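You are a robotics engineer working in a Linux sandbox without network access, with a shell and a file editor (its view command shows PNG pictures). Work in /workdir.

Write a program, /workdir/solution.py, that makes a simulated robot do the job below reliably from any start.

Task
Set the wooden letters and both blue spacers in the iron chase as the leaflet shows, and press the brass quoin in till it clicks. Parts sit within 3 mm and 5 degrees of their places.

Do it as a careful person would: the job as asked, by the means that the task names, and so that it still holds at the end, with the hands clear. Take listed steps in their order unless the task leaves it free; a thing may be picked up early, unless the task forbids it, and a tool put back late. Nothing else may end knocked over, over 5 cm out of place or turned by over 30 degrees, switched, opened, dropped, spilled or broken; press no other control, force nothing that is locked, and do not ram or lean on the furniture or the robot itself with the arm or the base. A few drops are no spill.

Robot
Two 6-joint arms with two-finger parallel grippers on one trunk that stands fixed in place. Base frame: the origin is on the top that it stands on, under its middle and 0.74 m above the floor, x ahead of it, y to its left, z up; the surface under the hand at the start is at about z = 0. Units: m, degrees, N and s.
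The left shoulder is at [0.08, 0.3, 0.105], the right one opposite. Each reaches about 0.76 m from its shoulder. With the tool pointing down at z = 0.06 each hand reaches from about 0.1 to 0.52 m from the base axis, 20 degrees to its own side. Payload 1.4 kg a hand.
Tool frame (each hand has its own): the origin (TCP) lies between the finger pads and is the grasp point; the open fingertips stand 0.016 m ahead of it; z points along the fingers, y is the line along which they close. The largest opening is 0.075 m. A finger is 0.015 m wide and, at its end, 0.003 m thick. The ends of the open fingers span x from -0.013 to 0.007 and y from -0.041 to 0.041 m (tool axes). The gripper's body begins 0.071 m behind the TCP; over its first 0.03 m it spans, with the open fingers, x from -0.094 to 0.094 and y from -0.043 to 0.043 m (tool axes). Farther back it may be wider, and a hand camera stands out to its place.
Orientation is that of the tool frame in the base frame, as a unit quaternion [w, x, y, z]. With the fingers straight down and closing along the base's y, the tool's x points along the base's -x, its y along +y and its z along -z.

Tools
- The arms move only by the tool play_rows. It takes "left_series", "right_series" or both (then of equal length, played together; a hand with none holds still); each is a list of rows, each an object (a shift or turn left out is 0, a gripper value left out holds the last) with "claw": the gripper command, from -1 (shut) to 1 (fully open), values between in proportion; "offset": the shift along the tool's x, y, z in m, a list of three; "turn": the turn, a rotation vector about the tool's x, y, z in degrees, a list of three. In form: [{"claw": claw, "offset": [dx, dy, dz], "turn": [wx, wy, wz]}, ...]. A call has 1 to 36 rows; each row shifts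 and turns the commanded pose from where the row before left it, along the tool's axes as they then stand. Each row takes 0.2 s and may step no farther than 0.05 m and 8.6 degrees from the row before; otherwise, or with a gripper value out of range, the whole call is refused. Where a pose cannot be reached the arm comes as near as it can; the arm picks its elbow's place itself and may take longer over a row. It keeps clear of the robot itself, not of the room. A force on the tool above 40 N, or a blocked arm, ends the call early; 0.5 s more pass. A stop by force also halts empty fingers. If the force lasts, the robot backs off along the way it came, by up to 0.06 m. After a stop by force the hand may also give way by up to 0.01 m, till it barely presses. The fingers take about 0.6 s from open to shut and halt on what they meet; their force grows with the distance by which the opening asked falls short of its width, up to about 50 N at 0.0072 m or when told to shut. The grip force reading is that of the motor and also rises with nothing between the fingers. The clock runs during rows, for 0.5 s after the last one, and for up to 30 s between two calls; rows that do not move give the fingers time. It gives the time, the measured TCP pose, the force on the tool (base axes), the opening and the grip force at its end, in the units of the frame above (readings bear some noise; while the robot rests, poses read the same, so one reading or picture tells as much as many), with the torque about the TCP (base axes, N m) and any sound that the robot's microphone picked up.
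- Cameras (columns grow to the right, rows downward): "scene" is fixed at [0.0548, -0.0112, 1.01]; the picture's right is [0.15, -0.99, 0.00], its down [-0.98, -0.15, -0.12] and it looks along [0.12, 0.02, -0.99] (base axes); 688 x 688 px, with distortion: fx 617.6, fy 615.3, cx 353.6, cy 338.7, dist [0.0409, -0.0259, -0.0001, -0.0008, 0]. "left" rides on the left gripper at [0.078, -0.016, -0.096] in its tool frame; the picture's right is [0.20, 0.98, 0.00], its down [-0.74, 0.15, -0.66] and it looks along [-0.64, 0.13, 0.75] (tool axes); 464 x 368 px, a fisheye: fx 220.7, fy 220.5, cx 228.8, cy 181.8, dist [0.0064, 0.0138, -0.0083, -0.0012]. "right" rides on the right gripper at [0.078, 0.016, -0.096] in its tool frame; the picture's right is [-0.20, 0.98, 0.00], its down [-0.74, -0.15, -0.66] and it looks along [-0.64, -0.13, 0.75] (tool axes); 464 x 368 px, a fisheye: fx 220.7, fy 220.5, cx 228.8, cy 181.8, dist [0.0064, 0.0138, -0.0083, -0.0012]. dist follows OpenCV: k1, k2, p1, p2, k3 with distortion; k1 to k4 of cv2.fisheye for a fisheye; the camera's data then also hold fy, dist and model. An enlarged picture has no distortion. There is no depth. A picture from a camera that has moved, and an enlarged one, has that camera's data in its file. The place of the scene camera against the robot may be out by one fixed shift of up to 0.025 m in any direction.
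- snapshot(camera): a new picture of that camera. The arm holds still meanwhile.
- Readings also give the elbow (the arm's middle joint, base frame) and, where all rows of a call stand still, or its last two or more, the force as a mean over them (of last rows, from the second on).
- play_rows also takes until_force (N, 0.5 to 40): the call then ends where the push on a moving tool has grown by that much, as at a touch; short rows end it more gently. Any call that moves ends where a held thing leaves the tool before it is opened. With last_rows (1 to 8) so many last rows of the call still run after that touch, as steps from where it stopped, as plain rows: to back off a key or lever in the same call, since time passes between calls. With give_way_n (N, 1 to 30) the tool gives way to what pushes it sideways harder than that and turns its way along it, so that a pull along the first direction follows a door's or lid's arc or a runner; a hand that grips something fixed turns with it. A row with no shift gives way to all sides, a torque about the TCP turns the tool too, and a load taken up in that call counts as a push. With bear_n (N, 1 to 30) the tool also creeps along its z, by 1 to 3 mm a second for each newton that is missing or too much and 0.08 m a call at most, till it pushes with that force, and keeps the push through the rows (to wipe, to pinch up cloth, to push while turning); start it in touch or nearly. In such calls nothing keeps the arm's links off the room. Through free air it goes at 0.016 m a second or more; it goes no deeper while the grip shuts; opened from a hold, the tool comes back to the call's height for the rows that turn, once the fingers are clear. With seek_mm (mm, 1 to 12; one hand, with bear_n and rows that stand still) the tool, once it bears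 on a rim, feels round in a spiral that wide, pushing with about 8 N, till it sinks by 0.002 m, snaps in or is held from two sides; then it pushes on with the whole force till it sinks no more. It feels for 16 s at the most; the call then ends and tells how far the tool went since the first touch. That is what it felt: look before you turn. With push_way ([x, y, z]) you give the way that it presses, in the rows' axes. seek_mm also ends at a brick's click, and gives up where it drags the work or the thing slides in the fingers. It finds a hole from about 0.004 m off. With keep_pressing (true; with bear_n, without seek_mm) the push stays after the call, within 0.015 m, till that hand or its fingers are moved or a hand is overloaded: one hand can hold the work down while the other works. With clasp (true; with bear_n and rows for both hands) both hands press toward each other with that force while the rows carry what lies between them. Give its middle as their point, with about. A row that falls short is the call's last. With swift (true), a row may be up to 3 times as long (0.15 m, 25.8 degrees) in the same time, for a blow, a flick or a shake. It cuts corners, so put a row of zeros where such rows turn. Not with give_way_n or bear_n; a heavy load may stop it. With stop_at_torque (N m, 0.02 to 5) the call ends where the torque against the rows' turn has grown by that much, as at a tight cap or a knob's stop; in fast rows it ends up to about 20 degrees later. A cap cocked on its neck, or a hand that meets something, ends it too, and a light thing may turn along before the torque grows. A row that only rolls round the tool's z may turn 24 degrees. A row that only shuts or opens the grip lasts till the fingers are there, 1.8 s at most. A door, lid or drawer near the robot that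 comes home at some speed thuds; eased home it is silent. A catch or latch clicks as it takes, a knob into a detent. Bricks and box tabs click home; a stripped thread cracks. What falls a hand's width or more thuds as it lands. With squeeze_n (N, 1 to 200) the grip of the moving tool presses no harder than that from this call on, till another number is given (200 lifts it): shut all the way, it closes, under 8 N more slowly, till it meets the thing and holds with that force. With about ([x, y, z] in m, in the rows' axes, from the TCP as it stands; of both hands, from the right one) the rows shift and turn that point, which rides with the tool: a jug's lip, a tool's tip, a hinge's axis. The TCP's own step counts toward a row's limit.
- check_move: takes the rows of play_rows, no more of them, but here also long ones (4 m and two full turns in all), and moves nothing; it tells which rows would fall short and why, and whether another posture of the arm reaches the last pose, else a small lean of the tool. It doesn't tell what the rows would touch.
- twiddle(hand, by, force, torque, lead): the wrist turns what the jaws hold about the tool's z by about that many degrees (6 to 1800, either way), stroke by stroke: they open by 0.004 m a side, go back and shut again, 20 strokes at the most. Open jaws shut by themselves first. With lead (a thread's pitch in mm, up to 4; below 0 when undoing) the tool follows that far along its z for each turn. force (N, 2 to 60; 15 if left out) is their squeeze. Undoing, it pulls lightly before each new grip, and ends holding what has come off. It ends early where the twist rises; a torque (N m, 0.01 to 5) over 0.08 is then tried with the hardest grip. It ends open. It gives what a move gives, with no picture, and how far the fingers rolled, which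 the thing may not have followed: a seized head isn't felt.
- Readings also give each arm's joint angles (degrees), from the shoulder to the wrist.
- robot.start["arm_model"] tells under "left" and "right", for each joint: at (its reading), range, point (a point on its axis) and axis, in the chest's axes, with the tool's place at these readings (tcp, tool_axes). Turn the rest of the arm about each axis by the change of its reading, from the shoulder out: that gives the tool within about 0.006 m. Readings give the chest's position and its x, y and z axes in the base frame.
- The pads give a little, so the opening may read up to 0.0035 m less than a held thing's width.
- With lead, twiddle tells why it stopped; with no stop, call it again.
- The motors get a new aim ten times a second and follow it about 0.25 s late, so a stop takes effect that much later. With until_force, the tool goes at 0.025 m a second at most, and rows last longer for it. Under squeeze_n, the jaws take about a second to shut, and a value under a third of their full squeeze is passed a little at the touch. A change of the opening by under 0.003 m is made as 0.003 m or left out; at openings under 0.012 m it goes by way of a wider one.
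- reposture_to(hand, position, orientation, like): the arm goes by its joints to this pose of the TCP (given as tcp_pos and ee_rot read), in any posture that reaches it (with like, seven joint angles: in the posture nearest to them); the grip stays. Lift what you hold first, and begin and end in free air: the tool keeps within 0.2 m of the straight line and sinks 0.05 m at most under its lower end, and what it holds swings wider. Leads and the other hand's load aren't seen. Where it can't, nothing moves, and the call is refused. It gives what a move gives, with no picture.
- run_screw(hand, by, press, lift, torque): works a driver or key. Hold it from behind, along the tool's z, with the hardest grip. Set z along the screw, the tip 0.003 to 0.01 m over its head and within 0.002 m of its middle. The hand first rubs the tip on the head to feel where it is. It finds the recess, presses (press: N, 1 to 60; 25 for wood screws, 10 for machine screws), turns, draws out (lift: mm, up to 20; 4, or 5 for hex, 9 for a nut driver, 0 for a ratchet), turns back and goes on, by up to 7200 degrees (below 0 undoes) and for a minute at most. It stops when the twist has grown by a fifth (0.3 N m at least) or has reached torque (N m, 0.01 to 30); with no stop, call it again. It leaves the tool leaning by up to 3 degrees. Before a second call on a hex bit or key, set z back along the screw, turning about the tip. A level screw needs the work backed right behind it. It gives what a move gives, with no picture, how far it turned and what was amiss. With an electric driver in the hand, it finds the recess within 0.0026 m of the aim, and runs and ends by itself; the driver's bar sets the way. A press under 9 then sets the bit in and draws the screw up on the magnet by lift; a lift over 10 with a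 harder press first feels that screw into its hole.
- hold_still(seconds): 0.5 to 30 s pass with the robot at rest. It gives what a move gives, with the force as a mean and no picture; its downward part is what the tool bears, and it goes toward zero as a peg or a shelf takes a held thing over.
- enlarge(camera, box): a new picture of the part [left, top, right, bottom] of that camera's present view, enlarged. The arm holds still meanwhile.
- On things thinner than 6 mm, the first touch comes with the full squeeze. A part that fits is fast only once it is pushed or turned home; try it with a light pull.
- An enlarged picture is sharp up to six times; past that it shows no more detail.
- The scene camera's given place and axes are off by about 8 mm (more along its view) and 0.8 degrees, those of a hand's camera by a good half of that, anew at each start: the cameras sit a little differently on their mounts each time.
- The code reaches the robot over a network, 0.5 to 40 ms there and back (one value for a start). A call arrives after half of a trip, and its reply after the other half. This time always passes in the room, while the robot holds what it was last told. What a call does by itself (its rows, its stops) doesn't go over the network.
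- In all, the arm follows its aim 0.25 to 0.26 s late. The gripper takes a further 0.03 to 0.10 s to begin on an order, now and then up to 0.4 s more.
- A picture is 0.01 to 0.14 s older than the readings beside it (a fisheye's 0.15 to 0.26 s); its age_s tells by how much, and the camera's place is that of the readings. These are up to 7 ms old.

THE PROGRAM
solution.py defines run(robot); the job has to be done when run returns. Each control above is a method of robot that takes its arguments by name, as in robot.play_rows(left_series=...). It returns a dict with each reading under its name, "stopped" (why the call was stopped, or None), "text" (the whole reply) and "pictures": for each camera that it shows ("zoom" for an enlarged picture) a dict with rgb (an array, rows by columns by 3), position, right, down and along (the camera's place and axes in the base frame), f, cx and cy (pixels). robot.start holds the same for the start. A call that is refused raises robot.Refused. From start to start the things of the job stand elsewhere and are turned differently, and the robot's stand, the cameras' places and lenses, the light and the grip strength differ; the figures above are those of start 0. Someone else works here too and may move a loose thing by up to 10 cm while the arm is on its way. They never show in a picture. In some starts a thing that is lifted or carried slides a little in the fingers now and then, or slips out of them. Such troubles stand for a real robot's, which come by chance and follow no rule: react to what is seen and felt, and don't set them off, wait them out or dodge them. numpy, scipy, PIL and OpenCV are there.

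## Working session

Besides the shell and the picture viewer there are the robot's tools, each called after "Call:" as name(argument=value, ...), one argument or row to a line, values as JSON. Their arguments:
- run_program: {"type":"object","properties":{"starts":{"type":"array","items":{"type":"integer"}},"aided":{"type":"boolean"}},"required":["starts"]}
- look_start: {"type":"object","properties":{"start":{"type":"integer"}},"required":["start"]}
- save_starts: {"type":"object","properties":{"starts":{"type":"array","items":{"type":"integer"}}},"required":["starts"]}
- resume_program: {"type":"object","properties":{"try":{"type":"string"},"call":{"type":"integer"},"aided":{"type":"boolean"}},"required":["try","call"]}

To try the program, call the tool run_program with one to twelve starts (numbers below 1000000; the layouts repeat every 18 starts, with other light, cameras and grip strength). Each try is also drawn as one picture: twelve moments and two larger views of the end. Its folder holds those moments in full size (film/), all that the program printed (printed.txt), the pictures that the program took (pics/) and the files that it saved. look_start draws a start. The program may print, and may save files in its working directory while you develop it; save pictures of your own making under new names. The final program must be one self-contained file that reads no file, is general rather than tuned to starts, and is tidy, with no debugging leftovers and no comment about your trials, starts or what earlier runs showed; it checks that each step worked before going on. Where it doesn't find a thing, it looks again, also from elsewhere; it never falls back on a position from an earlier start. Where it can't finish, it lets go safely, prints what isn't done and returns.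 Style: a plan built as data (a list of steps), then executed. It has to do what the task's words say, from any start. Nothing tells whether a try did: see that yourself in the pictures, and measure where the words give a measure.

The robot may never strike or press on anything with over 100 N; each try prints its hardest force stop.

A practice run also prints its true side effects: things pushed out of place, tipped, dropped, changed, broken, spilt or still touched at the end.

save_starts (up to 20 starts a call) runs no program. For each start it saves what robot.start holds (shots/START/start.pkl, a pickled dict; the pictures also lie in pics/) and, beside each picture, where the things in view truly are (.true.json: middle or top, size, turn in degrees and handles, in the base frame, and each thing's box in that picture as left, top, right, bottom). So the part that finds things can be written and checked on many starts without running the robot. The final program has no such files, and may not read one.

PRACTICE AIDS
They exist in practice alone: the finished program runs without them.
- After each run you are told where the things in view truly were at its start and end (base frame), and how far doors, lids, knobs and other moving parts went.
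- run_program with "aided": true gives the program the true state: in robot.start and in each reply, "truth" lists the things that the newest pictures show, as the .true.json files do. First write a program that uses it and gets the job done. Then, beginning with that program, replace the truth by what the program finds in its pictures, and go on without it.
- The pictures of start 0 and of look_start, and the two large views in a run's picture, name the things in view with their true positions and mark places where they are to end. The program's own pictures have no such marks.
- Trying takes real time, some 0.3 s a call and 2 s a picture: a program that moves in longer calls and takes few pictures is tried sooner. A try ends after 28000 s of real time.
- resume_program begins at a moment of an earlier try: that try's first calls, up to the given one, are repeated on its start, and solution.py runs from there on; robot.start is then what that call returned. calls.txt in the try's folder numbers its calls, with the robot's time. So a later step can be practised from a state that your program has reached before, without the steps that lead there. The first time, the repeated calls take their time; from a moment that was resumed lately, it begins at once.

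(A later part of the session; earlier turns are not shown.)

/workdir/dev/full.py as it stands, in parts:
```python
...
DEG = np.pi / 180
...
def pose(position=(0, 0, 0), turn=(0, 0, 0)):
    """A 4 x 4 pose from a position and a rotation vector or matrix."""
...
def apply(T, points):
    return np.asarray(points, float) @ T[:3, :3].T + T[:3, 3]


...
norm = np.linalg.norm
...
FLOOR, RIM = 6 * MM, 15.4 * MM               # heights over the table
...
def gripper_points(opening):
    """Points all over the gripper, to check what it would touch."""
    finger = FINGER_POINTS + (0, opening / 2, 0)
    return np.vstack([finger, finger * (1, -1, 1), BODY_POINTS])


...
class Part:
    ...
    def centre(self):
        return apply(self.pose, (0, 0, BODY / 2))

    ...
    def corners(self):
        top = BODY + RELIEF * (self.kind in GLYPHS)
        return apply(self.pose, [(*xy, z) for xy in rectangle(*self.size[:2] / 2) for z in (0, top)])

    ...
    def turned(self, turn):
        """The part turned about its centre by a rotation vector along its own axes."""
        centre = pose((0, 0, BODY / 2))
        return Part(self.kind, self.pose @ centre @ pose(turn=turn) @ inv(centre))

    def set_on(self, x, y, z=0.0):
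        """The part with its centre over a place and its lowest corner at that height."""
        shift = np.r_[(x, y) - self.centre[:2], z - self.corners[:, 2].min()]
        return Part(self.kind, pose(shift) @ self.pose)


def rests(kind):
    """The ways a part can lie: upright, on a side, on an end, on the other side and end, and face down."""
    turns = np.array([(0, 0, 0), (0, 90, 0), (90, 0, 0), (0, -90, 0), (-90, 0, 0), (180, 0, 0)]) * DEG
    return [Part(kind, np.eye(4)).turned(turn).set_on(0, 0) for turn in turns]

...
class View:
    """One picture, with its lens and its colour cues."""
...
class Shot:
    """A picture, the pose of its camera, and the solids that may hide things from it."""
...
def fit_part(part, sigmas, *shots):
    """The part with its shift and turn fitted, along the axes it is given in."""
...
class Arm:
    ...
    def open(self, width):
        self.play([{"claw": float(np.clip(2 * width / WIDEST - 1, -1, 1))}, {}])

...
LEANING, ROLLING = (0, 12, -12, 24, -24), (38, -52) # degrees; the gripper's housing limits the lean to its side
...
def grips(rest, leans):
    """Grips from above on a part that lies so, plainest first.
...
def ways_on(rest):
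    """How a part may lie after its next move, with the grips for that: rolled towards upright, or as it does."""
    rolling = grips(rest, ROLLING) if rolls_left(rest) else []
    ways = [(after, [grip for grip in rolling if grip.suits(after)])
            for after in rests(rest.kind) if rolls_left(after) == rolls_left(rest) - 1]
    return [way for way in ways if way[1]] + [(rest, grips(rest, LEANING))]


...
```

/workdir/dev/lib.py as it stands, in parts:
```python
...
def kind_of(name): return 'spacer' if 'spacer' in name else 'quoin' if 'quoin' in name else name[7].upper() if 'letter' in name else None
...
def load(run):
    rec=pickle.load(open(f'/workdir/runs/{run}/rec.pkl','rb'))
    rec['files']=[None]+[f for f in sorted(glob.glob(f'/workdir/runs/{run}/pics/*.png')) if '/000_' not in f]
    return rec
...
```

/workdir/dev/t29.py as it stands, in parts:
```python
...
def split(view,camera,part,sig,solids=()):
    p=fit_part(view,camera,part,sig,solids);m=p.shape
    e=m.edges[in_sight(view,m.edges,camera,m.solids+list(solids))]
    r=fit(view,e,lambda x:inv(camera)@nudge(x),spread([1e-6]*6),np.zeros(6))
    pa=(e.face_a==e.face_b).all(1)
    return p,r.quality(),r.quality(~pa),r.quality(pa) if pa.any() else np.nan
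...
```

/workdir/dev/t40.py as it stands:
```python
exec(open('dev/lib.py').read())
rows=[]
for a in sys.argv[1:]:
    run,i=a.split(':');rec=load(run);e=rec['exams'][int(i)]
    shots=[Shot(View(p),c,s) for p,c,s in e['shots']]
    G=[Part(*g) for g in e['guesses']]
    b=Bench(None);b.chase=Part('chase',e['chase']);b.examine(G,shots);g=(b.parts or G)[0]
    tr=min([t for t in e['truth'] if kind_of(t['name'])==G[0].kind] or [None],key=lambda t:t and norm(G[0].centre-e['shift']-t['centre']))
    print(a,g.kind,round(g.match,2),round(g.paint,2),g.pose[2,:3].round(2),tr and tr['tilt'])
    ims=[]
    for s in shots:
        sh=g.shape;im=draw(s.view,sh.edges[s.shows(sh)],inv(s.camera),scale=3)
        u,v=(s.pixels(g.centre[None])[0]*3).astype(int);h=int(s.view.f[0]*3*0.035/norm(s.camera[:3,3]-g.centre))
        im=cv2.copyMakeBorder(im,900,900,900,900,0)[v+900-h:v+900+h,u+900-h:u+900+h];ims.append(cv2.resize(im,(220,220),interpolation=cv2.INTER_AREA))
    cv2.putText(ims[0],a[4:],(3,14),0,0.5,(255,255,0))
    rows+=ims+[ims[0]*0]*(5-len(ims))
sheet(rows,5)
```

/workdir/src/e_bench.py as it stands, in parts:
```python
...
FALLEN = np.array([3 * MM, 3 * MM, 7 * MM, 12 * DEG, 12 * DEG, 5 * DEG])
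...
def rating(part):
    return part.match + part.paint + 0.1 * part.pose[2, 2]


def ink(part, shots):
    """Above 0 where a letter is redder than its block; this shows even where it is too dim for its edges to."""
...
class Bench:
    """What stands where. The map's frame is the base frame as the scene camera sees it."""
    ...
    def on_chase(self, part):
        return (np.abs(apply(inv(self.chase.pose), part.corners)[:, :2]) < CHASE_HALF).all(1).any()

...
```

```bash
cd /workdir && grep -E "go l|NOTE|TROUBLE|INJECT|REFUSED" runs/027_start5/dbg.txt | cut -c1-150 | awk 'NR>=110 && NR<150'; cat > dev/t43.py <<'EOF'
exec(open('dev/lib.py').read())
rec=load(sys.argv[1]);side=sys.argv[2];a,b=map(int,sys.argv[3:5])
for g in rec['glides']:
    if g['side']==side and a<=g['n']<=b:
        print(g['n'],'q',(g['q']/DEG).round(0),'way',((g['q']-g['links0'])/DEG).round(0),'aim-motors',((g['aim']-g['motors'])/DEG))
EOF
python3 dev/t43.py 027_start5 left 440 660; cat runs/027_start5/calls.txt | sed -n 500,510p | cut -c1-200
```

```text
[456 751.8 p193]   go l [293.01 118.27  61.49] miss [0.   0.38 0.34 0.79 1.16 0.29] F [-1.6, 1.5, 0.1]
[458 754.0 p194]   go l [293.01 118.27  47.49] miss [0.11 0.41 0.66 0.03 0.57 0.27] F [0.4, -0.4, 1.2]
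[460 756.4 p195]   go l [293.01 118.27  35.09] miss [ 0.37  0.96  0.76 -0.59 -0.17  0.19] F [1.3, -1.6, 0.1]
[462 758.6 p196]   go l [292.96 124.99  35.79] miss [-0.45 -1.91  0.21  0.12  0.54 -0.08] F [-1.4, 1.1, 0.0]
[464 760.2 p197]   go l [293.08 123.45  35.82] miss [ 0.17 -0.22  0.25 -0.03 -0.04  0.01] F [1.2, -0.9, -0.8]
[466 763.4 p197]   go l [292.95 123.57  73.  ] miss [-0.11 -0.51 -1.96  0.24  0.16  0.02] F [0.1, 0.8, -1.2]
[498 821.9 p209]   go l [173.19  32.36  73.  ] miss [-1.17 -0.89  2.42 -0.46 -0.02 -0.01] F [-0.2, 0.6, 1.1]
[500 824.3 p210]   go l [173.17  32.26  43.5 ] miss [-0.21 -0.68  1.   -0.2  -0.11  0.12] F [0.7, 0.3, 1.4]
[502 826.5 p211]   go l [173.23  32.25  27.5 ] miss [-0.71 -0.49  0.3   0.01 -0.13 -0.25] F [0.4, -0.1, 1.0]
[505 830.0 p212]   go l [172.81  32.03  73.  ] miss [-0.5   0.    0.29 -0.02 -0.06 -0.03] F [1.3, 0.5, -1.8]
[507 833.4 p213]   go l [293.23  92.39  73.  ] miss [-1.97  0.33 -1.7   0.26  0.06 -0.35] F [-2.3, 1.7, -0.3]
[509 835.6 p214]   go l [293.23  92.39  59.49] miss [-0.12 -0.34  0.38 -0.48 -0.71 -0.1 ] F [1.6, -2.0, 0.5]
[511 837.8 p215]   go l [293.23  92.39  45.49] miss [ 0.1  -0.79  1.47  0.93  0.47 -0.09] F [-1.2, 0.6, 0.4]
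[513 840.2 p216]   go l [293.23  92.39  33.09] miss [ 0.41 -0.21  1.64  0.33 -0.22 -0.03] F [1.2, -0.6, 0.9]
[515 842.4 p217]   go l [293.18  98.4   33.79] miss [-0.24 -2.87  3.49  0.19 -0.58 -0.45] F [1.5, -2.2, -0.1]
[519 845.6 p219]   go l [292.91  97.66  37.52] miss [ 0.2  -0.22  0.24 -0.03 -0.03 -0.02] F [-0.4, -0.2, -1.0]
[521 848.9 p219]   go l [293.1   97.47  73.  ] miss [ 0.01 -0.44  1.14 -0.13 -0.12 -0.25] F [0.7, -0.3, -2.2]
[528 868.1 p221]   go l [416.05 399.87  73.  ] miss [-0.34 -0.4  -2.07 -0.26  0.25 -0.45] F [-3.8, -1.8, -0.4]
[529 868.1 p222] TROUBLE the F is not where it was
[537 885.5 p225]   go l [347.67 384.31  73.  ] miss [-1.1  -2.87  1.25 -0.69 -0.06 -0.21] F [1.9, -1.5, 1.0]
[539 887.9 p226]   go l [347.69 384.35  44.03] miss [-1.43 -1.33  3.19 -0.14 -0.11 -0.08] F [-0.6, -0.1, 1.3]
[541 890.1 p227]   go l [347.68 384.4   28.03] miss [-1.87 -0.48  0.46 -0.12  0.45 -0.26] F [-0.6, -1.2, 1.9]
[544 894.1 p228]   go l [345.18 384.38  73.  ] miss [-2.89  0.31 -2.27  0.04  0.3   0.02] F [1.0, 0.0, -2.9]
[546 898.1 p229]   go l [293.44  66.15  73.  ] miss [ 1.11 -1.97  0.68 -1.06 -0.8  -0.11] F [-1.2, 4.4, -0.9]
[548 900.3 p230]   go l [293.44  66.15  60.21] miss [-0.53  0.3   0.29 -0.96 -0.5  -0.41] F [0.6, -2.5, 0.6]
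[550 902.5 p231]   go l [293.44  66.15  46.21] miss [-0.19 -0.02  1.73  0.23  0.1  -0.02] F [-1.9, 1.9, 0.0]
[552 904.9 p232]   go l [293.44  66.15  33.81] miss [-0.68  1.96  5.92  0.35  0.08 -0.73] F [1.2, -3.4, 4.1]
[554 907.1 p233]   go l [293.39  72.07  34.51] miss [-0.2  -2.84  4.71  0.6  -0.05 -0.75] F [1.4, -5.1, 5.3]
[564 915.0 p238]   go l [292.79  69.85  39.32] miss [ 0.23 -0.62  0.92 -0.2  -0.11  0.08] F [0.0, -2.0, 1.9]
[566 918.3 p238]   go l [293.24  68.97  73.  ] miss [ 0.02  0.08 -1.76  0.52  0.42 -0.38] F [-0.4, 0.6, -2.1]
[573 937.1 p240]   go l [154.42 193.83  73.  ] miss [ 0.28  0.08  0.24  0.26 -0.5  -0.26] F [1.7, -1.1, 0.3]
[575 939.5 p241]   go l [154.29 193.83  44.03] miss [-0.99  0.9   1.48  0.   -0.08 -0.26] F [0.1, 1.1, 0.8]
[577 941.7 p242]   go l [154.25 193.84  28.03] miss [-1.13  0.78  1.23  0.22  0.12 -0.19] F [0.6, -0.6, 1.7]
[580 945.7 p243]   go l [152.7  194.57  74.12] miss [-0.42  0.11 -1.03 -0.1  -0.04 -0.12] F [0.0, -0.5, -2.0]
[582 949.5 p244]   go l [293.63  42.86  74.05] miss [-2.5   0.45 -1.39 -3.34 -1.9  -1.18] F [-1.7, 3.2, -2.1]
[584 951.7 p245]   go l [293.63  42.86  61.45] miss [-0.79  0.57 -1.01 -1.9  -1.45 -1.12] F [-1.1, 2.6, -0.6]
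[586 953.9 p246]   go l [293.63  42.86  47.45] miss [-1.01  0.3  -1.18 -0.24 -0.87 -0.81] F [-1.2, 2.4, 0.7]
[588 955.5 p247]   go l [293.63  42.86  47.45] miss [-0.06  0.1  -0.62 -0.34 -0.6  -1.46] F [0.9, -1.1, -0.2]
[590 957.7 p248]   go l [293.63  42.86  35.05] miss [-0.92  0.18  0.23  0.44 -0.19 -0.22] F [-1.6, 3.8, -0.2]
[592 959.9 p249]   go l [293.57  50.67  35.75] miss [-0.28 -0.85 -0.74  1.    0.3  -0.15] F [1.9, -4.7, -0.2]
440 q [-70.   5.  92.  72.  90.   0.] way [-90.  -1.   0.  -0.   0.   1.] aim-motors [-0.13 -1.15  1.21 -0.96  0.24  0.68]
444 q [20.  5. 92. 72. 90.  0.] way [90. -0.  0.  0. -1.  0.] aim-motors [ 0.57  0.01 -0.57  0.29 -0.01 -0.28]
445 q [ 24. -10. 129.  68.  82.  40.] way [  4. -14.  35.  -4.  -7.  39.] aim-motors [ 0.15 -0.76  1.16 -0.98 -0.74  0.38]
447 q [ 25.  -8. 134.  61.  82.  40.] way [ 0.  2.  5. -7.  0.  0.] aim-motors [-0.1   1.3   0.82 -1.19  0.    0.35]
449 q [ 25.  -6. 136.  57.  82.  40.] way [ 0.  2.  2. -4.  0.  0.] aim-motors [ 0.1   1.23  1.07 -1.66  0.    0.  ]
452 q [ 25. -10. 128.  69.  82.  40.] way [ 0. -4. -8. 12.  0. -0.] aim-motors [ 0.2  -0.36 -0.64 -0.01 -0.1  -0.19]
454 q [ 51.  15. 101.  69.  97. -37.] way [ 27.  26. -27.   0.  14. -77.] aim-motors [ 0.55  1.17 -0.48  0.1   0.93 -0.45]
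456 q [ 51.  18. 101.  69.  96. -37.] way [ 0.  2.  0. -0.  0.  0.] aim-motors [ 0.1   1.33 -0.1  -1.11  0.67  0.  ]
458 q [ 51.  18. 104.  64.  96. -37.] way [ 0.  0.  3. -4.  0.  0.] aim-motors [ 0.    0.1   1.06 -1.26  0.1   0.52]
460 q [ 51.  18. 107.  61.  96. -37.] way [ 0.  0.  3. -4.  0.  0.] aim-motors [ 0.    0.    1.12 -1.3  -0.3   0.  ]
462 q [ 50.  18. 107.  62.  97. -38.] way [-1.  0.  0.  1.  0. -1.] aim-motors [-0.56  1.46 -0.1   0.5   0.1  -0.36]
464 q [ 51.  18. 107.  62.  97. -38.] way [0. 0. 0. 0. 0. 0.] aim-motors [-0.2  0.   0.1  0.   0.  -0.1]
466 q [ 51.  16. 101.  70.  97. -38.] way [ 0. -2. -6.  8.  0. -0.] aim-motors [ 0.1  -1.1  -0.47  0.34  0.   -0.67]
467 q [20.  5. 92. 72. 90.  0.] way [-31. -11.  -9.   2.  -7.  38.] aim-motors [-0.24 -0.98 -0.52  0.03 -0.31  0.51]
468 q [-70.   5.  92.  72.  90.   0.] way [-90.  -0.  -0.  -0.   0.   0.] aim-motors [-0.16 -1.32  1.27 -1.25  0.28  0.64]
497 q [20.  5. 92. 72. 90.  0.] way [90.  0.  2. -0. -0.  0.] aim-motors [ 0.17  1.08 -0.06 -0.86  0.2  -0.59]
498 q [ 67.  10. 105.  62.  89.  38.] way [ 47.   4.  12. -10.   0.  36.] aim-motors [ 0.25  1.63  0.7  -1.05  0.4   0.34]
500 q [ 67.  11. 110.  55.  89.  38.] way [ 0.  2.  5. -7.  0.  0.] aim-motors [ 0.    1.59  0.69 -1.01  0.61 -0.1 ]
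502 q [ 67.  12. 113.  51.  89.  38.] way [ 0.  1.  2. -4.  0.  0.] aim-motors [-0.1   1.54  0.69 -1.02  0.1  -0.1 ]
505 q [ 67.  10. 105.  62.  89.  38.] way [ 0. -3. -7. 10.  0.  0.] aim-motors [ 0.1  -1.24 -0.42  0.22  0.68  0.2 ]
507 q [ 51.  12. 103.  62.  89. -38.] way [-16.   2.  -2.   0.   0. -76.] aim-motors [-0.45  1.35 -0.66  0.   -0.1  -0.57]
509 q [ 51.  12. 106.  58.  90. -39.] way [ 0.  0.  3. -4.  0.  0.] aim-motors [-0.2   0.1   0.81 -1.09  0.69 -0.1 ]
511 q [ 51.  15. 106.  58.  90. -39.] way [ 0.  3.  0. -1.  0.  0.] aim-motors [-0.1   1.79 -0.1  -0.9   0.78  0.  ]
513 q [ 51.  14. 109.  53.  90. -39.] way [ 0.  0.  3. -4.  0.  0.] aim-motors [-0.1   0.1   1.1  -1.37 -0.1  -0.1 ]
515 q [ 50.  14. 110.  54.  90. -39.] way [-1. -1.  1.  0.  0. -1.] aim-motors [-0.78 -0.75  0.94 -0.1  -0.1  -0.65]
519 q [ 50.  13. 110.  54.  90. -39.] way [0. 0. 0. 0. 0. 0.] aim-motors [-0.3  0.   0.1 -0.1  0.  -0.1]
521 q [ 50.  11. 104.  62.  90. -40.] way [ 0. -2. -6.  8.  0. -0.] aim-motors [ 0.   -1.15 -0.42  0.17 -0.1  -0.72]
522 q [20.  5. 92. 72. 90.  0.] way [-30.  -6. -12.  10.   0.  39.] aim-motors [-0.35 -0.99 -0.49  0.15  0.46  0.53]
523 q [-70.   5.  92.  72.  90.   0.] way [-90.   0.  -0.  -0.  -0.   0.] aim-motors [-0.26 -0.33  0.7  -1.04 -0.25  0.52]
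527 q [20.  5. 92. 72. 90.  0.] way [90. -2.  1. -0.  0.  0.] aim-motors [-0.09 -1.48  0.67 -0.9   0.6  -0.71]
528 q [-22.  24.  87.  66.  90.  41.] way [-42.  19.  -5.  -6.   0.  39.] aim-motors [-0.46  0.79 -0.38 -0.93 -0.2   0.61]
530 q [-21.   5.  92.  72.  90.   0.] way [  0. -19.   5.   6.  -0. -40.] aim-motors [-0.2  -1.17  1.23 -0.07 -0.24 -0.54]
531 q [-70.   5.  92.  72.  90.   0.] way [-49.   0.   1.  -0.   0.   0.] aim-motors [-0.31 -0.24  0.89 -1.21  0.29  0.63]
536 q [20.  5. 92. 72. 90.  0.] way [90. -1. -0. -0. -0.  0.] aim-motors [ 0.11 -0.71 -0.18 -0.96  0.17 -0.4 ]
537 q [   3.  -11.  134.   45.  112. -111.] way [ -17.  -16.   42.  -27.   23. -112.] aim-motors [-0.66 -0.38  1.06 -1.72  1.12 -0.84]
539 q [   3.   -8.  139.   37.  112. -112.] way [-0.  3.  5. -9.  1. -1.] aim-motors [-0.8   1.32  1.15 -2.08  0.92 -0.95]
541 q [   3.   -6.  141.   33.  112. -112.] way [-0.  3.  2. -5.  0.  0.] aim-motors [-0.82  1.13  1.09 -1.82  0.    0.  ]
544 q [   3.  -11.  134.   46.  112. -112.] way [ 0. -5. -7. 12.  0.  0.] aim-motors [-0.1  -0.41 -0.98  0.22  0.    0.  ]
546 q [ 59.  34.  79.  83. 101. -29.] way [ 56.  46. -56.  37. -11.  83.] aim-motors [ 0.08  1.21 -0.34  0.32 -0.18  0.24]
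548 q [ 59.  34.  82.  80. 101. -29.] way [ 0.  0.  3. -3.  0. -0.] aim-motors [-0.1   0.    1.12 -1.2  -0.1  -0.7 ]
550 q [ 59.  37.  82.  80. 101. -28.] way [ 0.  2.  0. -1.  0.  0.] aim-motors [ 0.    1.5  -0.1  -1.08  0.1   0.29]
552 q [ 59.  36.  85.  76. 101. -29.] way [ 0.  0.  3. -4.  0. -0.] aim-motors [-0.1   0.    1.98 -2.85 -0.5  -0.51]
554 q [ 59.  36.  85.  77. 102. -29.] way [-0.  0.  1. -1.  0.  0.] aim-motors [-1.19  0.1   2.19 -2.1  -0.1   0.65]
564 q [ 59.  34.  87.  75. 102. -29.] way [0. 0. 0. 0. 0. 0.] aim-motors [-0.3  0.1  0.2 -0.1  0.1 -0.1]
566 q [ 59.  32.  82.  81. 102. -29.] way [ 0. -2. -5.  6.  0. -0.] aim-motors [-0.1  -1.24 -0.16  0.03 -0.1  -0.73]
567 q [20.  5. 92. 72. 90.  0.] way [-39. -28.  10.  -9. -12.  29.] aim-motors [-0.26 -1.04  1.52 -1.55 -0.06  0.47]
568 q [-70.   5.  92.  72.  90.   0.] way [-90.  -0.   0.  -0.   0.   0.] aim-motors [-0.43 -0.93  0.53 -0.85  0.23  0.45]
572 q [20.  5. 92. 72. 90.  0.] way [90.  0. -1.  0. -1.  0.] aim-motors [ 0.44  0.92 -0.15  0.04  0.07 -0.48]
573 q [ 39.  -2. 127.  74.  81.  20.] way [19. -8. 36.  2. -9. 19.] aim-motors [-0.09 -0.5   0.99  0.14 -0.56 -0.01]
575 q [ 39.   1. 132.  67.  81.  20.] way [ 0.  3.  4. -7. -0. -0.] aim-motors [-0.1   1.31  0.9  -1.31 -0.44 -0.63]
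577 q [ 39.   3. 134.  63.  81.  20.] way [ 0.  2.  2. -4.  0.  0.] aim-motors [-0.1   1.25  0.94 -1.43  0.    0.31]
580 q [ 39.  -2. 127.  75.  81.  20.] way [-0. -5. -7. 12.  0. -0.] aim-motors [-0.57 -0.54 -0.51  0.47 -0.1  -0.68]
582 q [ 61.  36.  75.  83. 101. -27.] way [ 21.  38. -53.   8.  20. -48.] aim-motors [-0.03  1.68 -0.62  0.36  0.81 -0.82]
584 q [ 61.  38.  75.  83. 102. -27.] way [ 0.  2.  0. -1.  1.  0.] aim-motors [ 0.    1.57 -0.1  -1.1   0.83  0.4 ]
586 q [ 61.  40.  75.  82. 102. -27.] way [ 0.  2.  0. -1.  0.  0.] aim-motors [-0.1   1.39  0.   -1.15  0.77  0.29]
588 q [ 61.  40.  75.  82. 102. -27.] way [ 0. -0.  0.  0.  0. -0.] aim-motors [ 0.   -1.06  0.2  -0.1   0.1  -0.44]
590 q [ 61.  42.  75.  81. 101. -27.] way [-0.  2.  0. -1. -1.  1.] aim-motors [-0.78  1.52 -0.2  -1.13 -0.72  0.15]
592 q [ 60.  42.  76.  81. 101. -27.] way [-1. -1.  1.  0.  0. -0.] aim-motors [-0.66 -1.05  0.87  0.2  -0.2  -0.44]
594 q [ 61.  42.  76.  81. 101. -27.] way [0. 0. 0. 0. 0. 0.] aim-motors [-0.2 -0.1  0.   0.   0.  -0.1]
596 q [ 61.  35.  76.  83. 101. -28.] way [ 0. -7.  0.  2.  0. -1.] aim-motors [-0.1  -1.01  0.3   0.57 -0.1  -0.78]
597 q [20.  5. 92. 72. 90.  0.] way [-41. -30.  16. -11. -12.  28.] aim-motors [-0.55 -0.96  1.15 -1.35 -0.27  0.48]
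598 q [-70.   5.  92.  72.  90.   0.] way [-90.  -0.   0.  -0.   0.   0.] aim-motors [-0.06 -1.2   0.66 -0.86  0.14  0.66]
630 q [20.  5. 92. 72. 90.  0.] way [90. -0. -1.  0. -1.  0.] aim-motors [ 0.36  0.12 -0.42 -0.29  1.19 -0.07]
631 q [ 52.  16.  95.  66.  89. -33.] way [ 32.  12.   3.  -7.   1. -34.] aim-motors [-0.4   2.46  0.87 -1.56  1.92 -0.64]
634 q [51. 16. 95. 66. 89. 56.] way [-1.  1.  0. -1.  1. 89.] aim-motors [-1.05  2.24 -0.1  -1.54  1.7   0.41]
636 q [20.  5. 92. 72. 90.  0.] way [-31. -11.  -3.   6.   1. -56.] aim-motors [-0.4  -0.5  -0.48 -0.26  1.68 -0.34]
637 q [-70.   5.  92.  72.  90.   0.] way [-90.   0.  -0.  -1.   0.   0.] aim-motors [-0.42 -0.13  0.91 -1.56  0.48  0.97]
641 q [20.  5. 92. 72. 90.  0.] way [90. -2.  1. -0. -1.  0.] aim-motors [ 0.2  -0.29 -0.22 -1.36  1.29 -0.26]
642 q [ 68.  14. 105.  48. 117. -21.] way [ 48.   9.  12. -25.  29. -22.] aim-motors [-0.34  2.24  1.66 -2.19  1.91 -0.91]
644 q [ 69.  16. 108.  44. 118. -18.] way [ 1.  3.  4. -5.  1.  2.] aim-motors [-0.59  2.43  1.09 -1.82  1.61 -0.16]
646 q [ 69.  16. 108.  44. 118. -18.] way [-1.  1.  0. -0.  1. -1.] aim-motors [-1.18  2.68  0.   -1.4   1.61 -1.14]
648 q [ 69.  16. 108.  44. 118. -18.] way [-1.  1.  0. -0.  1. -0.] aim-motors [-1.34  2.83  0.   -1.44  1.65 -0.86]
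650 q [ 69.  16. 108.  44. 117. -18.] way [-1.  0.  0. -0.  0.  0.] aim-motors [-1.38  0.1   0.1  -1.41  0.3  -0.2 ]
652 q [ 68.  18. 108.  43. 117. -18.] way [-2.  2.  0. -2.  0. -1.] aim-motors [-1.44  3.04 -0.1  -1.49 -0.6  -0.92]
654 q [ 68.  15. 104.  50. 118. -19.] way [ 0. -2. -4.  7.  0. -0.] aim-motors [-0.5   0.13 -0.18 -0.66  0.4  -1.2 ]
655 q [20.  5. 92. 72. 90.  0.] way [-48. -10. -12.  21. -27.  19.] aim-motors [-0.27 -0.72 -0.78 -0.29  0.85  0.81]
656 q [-70.   5.  92.  72.  90.   0.] way [-89.  -0.  -1.  -0.   1.   0.] aim-motors [-0.38 -2.11  0.96 -1.36  0.48  1.04]
500 824.3 s play_rows
501 824.3 s snapshot
502 826.5 s play_rows
503 826.5 s snapshot
504 827.7 s play_rows
505 830.0 s play_rows
506 830.0 s snapshot
507 833.4 s play_rows
508 833.4 s snapshot
509 835.6 s play_rows
510 835.6 s snapshot
```

```bash
cd /workdir && OMP_NUM_THREADS=1 python3 dev/t40.py 027_start4:1 027_start4:3 027_start4:7; grep -E "EXAMINE|UNSEEN" runs/027_start7/dbg.txt runs/027_start10/dbg.txt | cut -c1-220 | awk '!s[substr($0,index($0,"]"))]++'
```

```text
027_start4:1 E 0.44 0.13 [-0.28 -0.96 -0.07] 90
027_start4:3 E 0.36 0.22 [-0.2  -0.98  0.05] 90
027_start4:7 L 0.76 0.0 [-1.   -0.04  0.02] 90
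runs/027_start7/dbg.txt:[223 311.3 p107]   UNSEEN [('letter i block', [0.135, 0.128, 0.006], 127.0, 90)]
runs/027_start7/dbg.txt:[240 353.5 p111] EXAMINE 5 [('I', 0.84, 0.39, [1.0, -0.04, -0.07], 'TRUE err [ 0.07  0.49 -0.29] yaw -70.6 tilt 90')]
runs/027_start10/dbg.txt:[ 75 105.1 p45]   UNSEEN [('blue spacer', [0.316, 0.1, 0.01], -117.0, 180)]
runs/027_start10/dbg.txt:[157 234.2 p77]   UNSEEN [('blue spacer', [0.227, 0.078, 0.016], 90.0, 180)]
runs/027_start10/dbg.txt:[196 290.2 p92]   UNSEEN [('blue spacer', [0.227, 0.078, 0.016], 90.0, 180), ('letter l block', [0.384, -0.187, 0.01], 38.0, 90)]
runs/027_start10/dbg.txt:[206 313.2 p95] EXAMINE 4 [('L', 0.68, 0.0, [-1.0, 0.03, -0.02], 'TRUE err [ 0.19 -0.64 -1.01] yaw 1.5 tilt 90')]
runs/027_start10/dbg.txt:[237 368.0 p108]   UNSEEN [('blue spacer', [0.227, 0.078, 0.016], 90.0, 180), ('letter l block', [0.32, 0.086, 0.01], -60.0, 90)]
runs/027_start10/dbg.txt:[253 406.1 p112] EXAMINE 5 [('L', 0.7, 0.01, [1.0, 0.02, 0.02], 'TRUE err [ 0.14 -0.51 -0.35] yaw -1.6 tilt 90')]
runs/027_start10/dbg.txt:[290 484.9 p126] EXAMINE 5 [('L', 0.7, -0.06, [1.0, 0.02, 0.02], 'TRUE err [ 0.16 -0.49 -0.48] yaw -1.7 tilt 90')]
runs/027_start10/dbg.txt:[388 644.1 p164]   UNSEEN [('blue spacer', [0.227, 0.078, 0.016], 90.0, 180), ('letter i block', [0.282, 0.039, 0.006], 154.0, 90)]
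runs/027_start10/dbg.txt:[404 679.8 p168] EXAMINE 5 [('I', 0.66, 0.36, [1.0, 0.04, -0.05], 'TRUE err [ 0.67 -0.36 -0.1 ] yaw 1.9 tilt 90')]
```

View /workdir/pics/a.png

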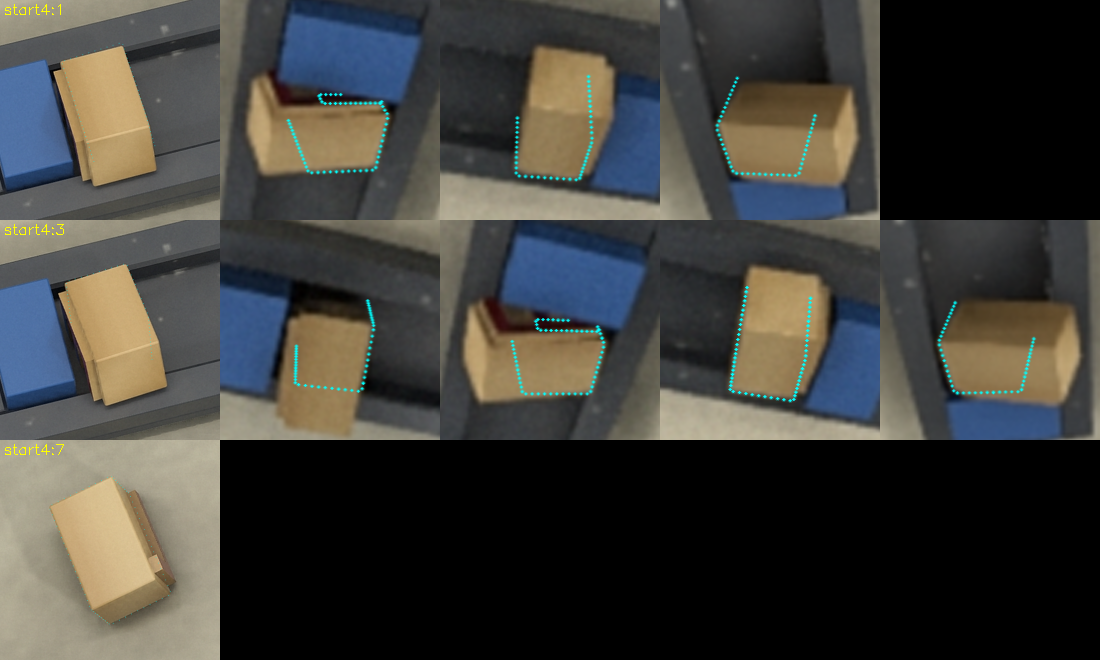

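```bash
cd /workdir && cat > dev/t44.py <<'EOF'
exec(open('dev/lib.py').read())
for kind in ['I','F','L','A','spacer','quoin']:
    for r in rests(kind)[1:3]+rests(kind)[5:]:
        print(kind,r.pose[2,:3].round(),[(a.pose[2,:3].round().tolist(),len(g),round(g[0].cost,1)) for a,g in ways_on(r)])
r=rests('I')[1]
for g in grips(r,ROLLING):
    if g.axis==1 and g.opening>g.width+0.01:
        out=[]
        for a in r,rests('I')[0]:
            t=a.pose@g.tool;out+=[round(t[2,2],2),round(apply(t,gripper_points(g.opening))[:,2].min()*1000,1)]
        if out[2]<-0.5:print(round(g.cost,1),out)
for a in sys.argv[1:]:
    run,i=a.split(':');rec=load(run);e=rec['exams'][int(i)]
    shots=[Shot(View(p),c,s) for p,c,s in e['shots']]
    G=[Part(*g) for g in e['guesses']]
    b=Bench(None);b.chase=Part('chase',e['chase']);found=[]
    tr=min([t for t in e['truth'] if kind_of(t['name'])==G[0].kind] or [None],key=lambda t:t and norm(G[0].centre-e['shift']-t['centre']))
    for g,flip,k in product(G,(0,np.pi),range(4)):
        p=g.turned((flip,0,0)).turned((0,k*np.pi/2,0)).set_on(*g.centre[:2],FLOOR*b.on_chase(g))
        p=fit_part(p,FALLEN,*shots);q=fit_part(p,FALLEN,*shots);found.append((p,q))
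    for k in 0,1:
      print(a,k)
      for p in sorted([f[k] for f in found],key=lambda p:-rating(p)-ink(p,shots))[:5]:
        print('    ',round(p.match,2),round(p.paint,2),round(ink(p,shots),2),p.pose[2,:3].round(2),'low',round(p.corners[:,2].min()*1000,1),(p.middle-e['shift']-tr['centre'])*1000)
EOF
OMP_NUM_THREADS=1 python3 dev/t44.py 027_start4:1 027_start4:3
```

```text
I [-1.  0.  0.] [([0.0, 0.0, 1.0], 24, 5.6), ([-1.0, 0.0, 0.0], 240, 0.0)]
I [0. 1. 0.] [([0.0, 0.0, 1.0], 24, 5.6), ([0.0, 1.0, 0.0], 240, 0.0)]
I [ 0.  0. -1.] [([-1.0, 0.0, 0.0], 6, 6.4), ([0.0, 1.0, 0.0], 36, 5.6), ([1.0, 0.0, 0.0], 6, 6.4), ([0.0, -1.0, 0.0], 36, 5.6), ([0.0, 0.0, -1.0], 240, 0.0)]
F [-1.  0.  0.] [([0.0, 0.0, 1.0], 24, 5.6), ([-1.0, 0.0, 0.0], 240, 0.0)]
F [0. 1. 0.] [([0.0, 0.0, 1.0], 24, 5.6), ([0.0, 1.0, 0.0], 240, 0.0)]
F [ 0.  0. -1.] [([-1.0, 0.0, 0.0], 18, 5.6), ([0.0, 1.0, 0.0], 36, 5.6), ([1.0, 0.0, 0.0], 18, 5.6), ([0.0, -1.0, 0.0], 36, 5.6), ([0.0, 0.0, -1.0], 240, 0.0)]
L [-1.  0.  0.] [([0.0, 0.0, 1.0], 24, 5.6), ([-1.0, 0.0, 0.0], 240, 0.0)]
L [0. 1. 0.] [([0.0, 0.0, 1.0], 24, 5.6), ([0.0, 1.0, 0.0], 240, 0.0)]
L [ 0.  0. -1.] [([-1.0, 0.0, 0.0], 18, 5.6), ([0.0, 1.0, 0.0], 36, 5.6), ([1.0, 0.0, 0.0], 18, 5.6), ([0.0, -1.0, 0.0], 36, 5.6), ([0.0, 0.0, -1.0], 240, 0.0)]
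A [-1.  0.  0.] [([0.0, 0.0, 1.0], 24, 5.6), ([-1.0, 0.0, 0.0], 240, 0.0)]
A [0. 1. 0.] [([0.0, 0.0, 1.0], 24, 5.6), ([0.0, 1.0, 0.0], 240, 0.0)]
A [ 0.  0. -1.] [([-1.0, 0.0, 0.0], 36, 5.6), ([0.0, 1.0, 0.0], 36, 5.6), ([1.0, 0.0, 0.0], 36, 5.6), ([0.0, -1.0, 0.0], 36, 5.6), ([0.0, 0.0, -1.0], 240, 0.0)]
spacer [-1.  0.  0.] [([0.0, 0.0, 1.0], 18, 5.6), ([-1.0, 0.0, 0.0], 240, 0.0)]
spacer [0. 1. 0.] [([0.0, 0.0, 1.0], 18, 5.6), ([0.0, 1.0, 0.0], 240, 0.0)]
spacer [ 0.  0. -1.] [([-1.0, 0.0, 0.0], 24, 5.6), ([0.0, 1.0, 0.0], 36, 5.6), ([1.0, 0.0, 0.0], 24, 5.6), ([0.0, -1.0, 0.0], 36, 5.6), ([0.0, 0.0, -1.0], 240, 0.0)]
quoin [-1.  0.  0.] [([0.0, 0.0, 1.0], 18, 5.6), ([-1.0, 0.0, 0.0], 240, 0.0)]
quoin [0. 1. 0.] [([0.0, 0.0, 1.0], 18, 5.6), ([0.0, 1.0, 0.0], 240, 0.0)]
quoin [ 0.  0. -1.] [([-1.0, 0.0, 0.0], 18, 5.6), ([0.0, 1.0, 0.0], 36, 5.6), ([1.0, 0.0, 0.0], 18, 5.6), ([0.0, -1.0, 0.0], 36, 5.6), ([0.0, 0.0, -1.0], 240, 0.0)]
5.6 [np.float64(-0.79), np.float64(-1.2), np.float64(-0.62), np.float64(4.7)]
5.6 [np.float64(-0.79), np.float64(-5.2), np.float64(-0.62), np.float64(4.7)]
6.4 [np.float64(-0.79), np.float64(-1.2), np.float64(-0.62), np.float64(8.7)]
6.4 [np.float64(-0.79), np.float64(-5.2), np.float64(-0.62), np.float64(8.7)]
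6.4 [np.float64(-0.79), np.float64(-1.2), np.float64(-0.62), np.float64(0.7)]
6.4 [np.float64(-0.79), np.float64(-5.2), np.float64(-0.62), np.float64(0.7)]
7.4 [np.float64(-0.79), np.float64(1.8), np.float64(-0.62), np.float64(4.7)]
8.2 [np.float64(-0.79), np.float64(1.8), np.float64(-0.62), np.float64(8.7)]
8.2 [np.float64(-0.79), np.float64(1.8), np.float64(-0.62), np.float64(0.7)]
10.6 [np.float64(-0.62), np.float64(1.2), np.float64(-0.79), np.float64(3.3)]
10.6 [np.float64(-0.62), np.float64(-2.8), np.float64(-0.79), np.float64(3.3)]
11.4 [np.float64(-0.62), np.float64(1.2), np.float64(-0.79), np.float64(-0.7)]
11.4 [np.float64(-0.62), np.float64(-2.8), np.float64(-0.79), np.float64(-0.7)]
11.4 [np.float64(-0.62), np.float64(1.2), np.float64(-0.79), np.float64(7.3)]
11.4 [np.float64(-0.62), np.float64(-2.8), np.float64(-0.79), np.float64(7.3)]
12.4 [np.float64(-0.62), np.float64(4.2), np.float64(-0.79), np.float64(3.3)]
13.2 [np.float64(-0.62), np.float64(4.2), np.float64(-0.79), np.float64(-0.7)]
13.2 [np.float64(-0.62), np.float64(4.2), np.float64(-0.79), np.float64(7.3)]
027_start4:1 0
     0.44 0.13 0.4 [-0.28 -0.96 -0.07] low -8.2 [ 5.44 -1.99 -9.13]
     0.38 0.03 0.4 [ 0.29  0.95 -0.06] low -7.9 [ 5.13 -1.77 -8.86]
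     0.43 -0.37 0.4 [-0.94  0.32  0.1 ] low 6.7 [-0.46  0.36  1.9 ]
     0.43 -0.38 0.4 [-0.94  0.32  0.1 ] low 6.8 [-0.45  0.36  1.92]
     0.48 -0.43 0.4 [ 0.95 -0.32  0.01] low 7.5 [-0.49 -0.48  1.62]
027_start4:1 1
     0.42 0.03 0.4 [ 0.4   0.91 -0.09] low -8.9 [ 4.72 -2.35 -9.14]
     0.42 -0.02 0.4 [-0.4  -0.91 -0.09] low -9.0 [ 4.77 -2.34 -9.23]
     0.49 -0.43 0.4 [-0.95  0.32  0.01] low 7.7 [-0.59 -0.46  1.84]
     0.49 -0.43 0.4 [-0.95  0.32  0.01] low 7.7 [-0.59 -0.47  1.86]
     0.48 -0.42 0.4 [ 0.95 -0.32  0.01] low 7.6 [-0.56 -0.46  1.8 ]
027_start4:3 0
     0.36 0.22 0.4 [-0.2  -0.98  0.05] low -8.6 [  5.65   0.69 -10.2 ]
     0.41 0.06 0.4 [ 0.43  0.9  -0.  ] low -8.5 [ 3.87 -0.09 -9.61]
     0.37 -0.17 0.4 [ 0.96 -0.25  0.09] low 5.8 [-0.28  0.32 -0.24]
     0.38 -0.19 0.4 [ 0.96 -0.25  0.09] low 6.0 [-0.33  0.33 -0.1 ]
     0.41 -0.24 0.4 [-0.96  0.27  0.09] low 6.3 [-0.54  0.38  0.57]
027_start4:3 1
     0.43 0.2 0.4 [ 0.41  0.91 -0.07] low -8.2 [ 4.23 -1.34 -8.52]
     0.34 0.13 0.4 [-0.13 -0.99  0.09] low -8.6 [  6.43   1.31 -10.42]
     0.36 -0.15 0.4 [ 0.95 -0.29  0.06] low 5.5 [-0.27  0.32 -0.12]
     0.37 -0.17 0.4 [ 0.96 -0.27  0.06] low 5.7 [-0.24  0.08 -0.26]
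     0.43 -0.31 0.4 [-0.95  0.3   0.08] low 7.1 [-1.13  0.43  1.79]
```

```bash
cd /workdir && grep -B9 -A3 "has shifted" runs/027_start4/dbg.txt runs/027_start10/dbg.txt | cut -d: -f2- | cut -c1-220 | sed 's/runs.027_start[0-9]*.dbg.txt-//'; cat dev/t25.py
```

```text
[437 852.4 p177]   go r [305.14  87.07  73.  ] miss [-0.76 -1.04 -2.85 -0.85  0.1   0.  ] F [0.5, -1.0, -1.5]
[438 852.4 p178]   locate r 0.88 [ 0.48 -0.38 -0.19 -0.02 -0.06 -0.12]
[438 852.4 p178]   held E 1.0 slid [0. 0. 0. 0. 0. 0.] in chase [-131.75   98.47   58.28] [ 45.7  -81.54  48.16] TRUE err [-0.51 -0.31  0.32] yaw 78.9 tilt 90
[438 852.4 p178]   via 1
[440 860.9 p178]   go r [306.38  32.    73.  ] miss [-0.91 -2.1  -1.28 -0.22  0.14 -0.22] F [0.4, 0.2, 1.0]
[441 860.9 p179]   locate r 0.66 [-1.11 -1.24 -1.24 -0.28  0.2  -0.01]
[441 860.9 p179]   held E 1.0 slid [0. 0. 0. 0. 0. 0.] in chase [-85.36  91.14  49.13] [-0.65 -0.13 89.71] TRUE err [-0.82 -0.27 -0.47] yaw 0.8 tilt 1
[442 863.5 p179]   go r [306.38  32.    27.28] miss [-0.46 -1.69 -1.01 -0.17  0.2  -0.29] F [0.6, 0.0, 1.3]
[443 863.5 p180]   locate r 0.6 [-0.25 -0.1   0.66 -0.16 -0.04  0.05]
[443 863.5 p180] TROUBLE the E has shifted in the fingers
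[444 864.6 p180]   open 0 35.2 53.5
[445 867.7 p180]   go r [305.5   29.76  73.  ] miss [-0.45 -2.4   0.2  -0.26 -0.36 -0.24] F [0.0, -0.4, -1.0]
[445 867.7 p180]   via 1
--
[552 1047.2 p222]   go l [140.94 250.14  74.32] miss [-0.01 -0.11 -0.9   0.09  0.05  0.15] F [-1.2, -0.4, -0.7]
[553 1047.2 p223]   locate l 0.0 [0. 0. 0. 0. 0. 0.]
[553 1047.2 p223]   held L 1.0 slid [0. 0. 0. 0. 0. 0.] in chase [-330.42  -89.89   54.72] [-12.25  88.43   8.7 ] TRUE err [-1.52 -1.57  5.89] yaw 54.1 tilt 90
[553 1047.2 p223]   via 1
[555 1054.3 p223]   go l [299.63  30.    73.  ] miss [-1.4  -0.91  1.    0.17  0.47  0.09] F [0.5, -0.5, 0.6]
[556 1054.3 p224]   locate l 0.72 [-1.65 -0.48  0.22  0.01  0.08 -0.26]
[556 1054.3 p224]   held L 1.0 slid [0. 0. 0. 0. 0. 0.] in chase [-85.57  90.    49.66] [-0.29  0.58 89.77] TRUE err [-4.92 -0.19  1.06] yaw -1.2 tilt 2
[557 1057.0 p224]   go l [299.63  30.    30.38] miss [-0.56  0.71 -2.45  0.98 -0.34  0.21] F [0.8, -0.2, 2.0]
[558 1057.0 p225]   locate l 0.58 [ 0.03  0.34 -0.58 -0.04  0.01  0.06]
[558 1057.0 p225] TROUBLE the L has shifted in the fingers
[559 1058.0 p225]   open 0 34.9 53.7
[560 1061.1 p225]   go l [299.22  30.96  73.  ] miss [-1.09  1.91 -1.62  0.33  0.11 -0.03] F [-0.3, 0.9, -2.1]
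[560 1061.1 p225]   via 1
--
[312 523.6 p135]   go r [329.7   64.49  73.  ] miss [-0.46 -0.19 -1.24 -0.07  0.13  0.  ] F [0.1, 0.1, -1.6]
[313 523.6 p136]   locate r 0.83 [ 0.03 -0.79 -0.58 -0.17  0.07 -0.02]
[313 523.6 p136]   held L 1.0 slid [0. 0. 0. 0. 0. 0.] in chase [-114.1    88.21   53.25] [-22.02  86.36  21.  ] TRUE err [ 1.18 -1.09 -0.44] yaw -0.6 tilt 90
[313 523.6 p136]   via 2
[316 532.7 p136]   go r [304.72  38.    73.  ] miss [-1.35 -0.53 -3.45 -0.37 -0.44 -0.15] F [-0.5, -1.0, 1.5]
[317 532.7 p137]   locate r 0.69 [-1.47 -0.15 -0.38 -0.12  0.17  0.07]
[317 532.7 p137]   held L 1.0 slid [0. 0. 0. 0. 0. 0.] in chase [-66.67  89.61  44.93] [  0.59  -0.17 -89.94] TRUE err [ 0.17 -0.31  1.33] yaw -1.1 tilt 2
[318 535.3 p137]   go r [304.72  38.    30.32] miss [-2.1   0.11 -0.69  0.02  0.37  0.34] F [-1.3, 1.0, 1.4]
[319 535.3 p138]   locate r 0.51 [ 0.47 -1.04  0.48 -0.36 -0.18 -0.05]
[319 535.3 p138] TROUBLE the L has shifted in the fingers
[320 536.3 p138]   open 0 34.8 58.0
[321 539.7 p138]   go r [303.12  37.18  73.  ] miss [-0.46 -0.49  2.51 -0.06  0.08 -0.  ] F [-0.6, -0.2, -1.6]
[321 539.7 p138]   via 1
exec(open('/workdir/dev/lib.py').read())
rec=load(sys.argv[1]);ims=[overlay(rec,int(p)) for p in sys.argv[2:]]
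sheet(ims,min(3,len(ims)))
```

```bash
cd /workdir && python3 dev/t25.py 027_start4 178 179 180 223 224 225
```

```text
(no output)
```

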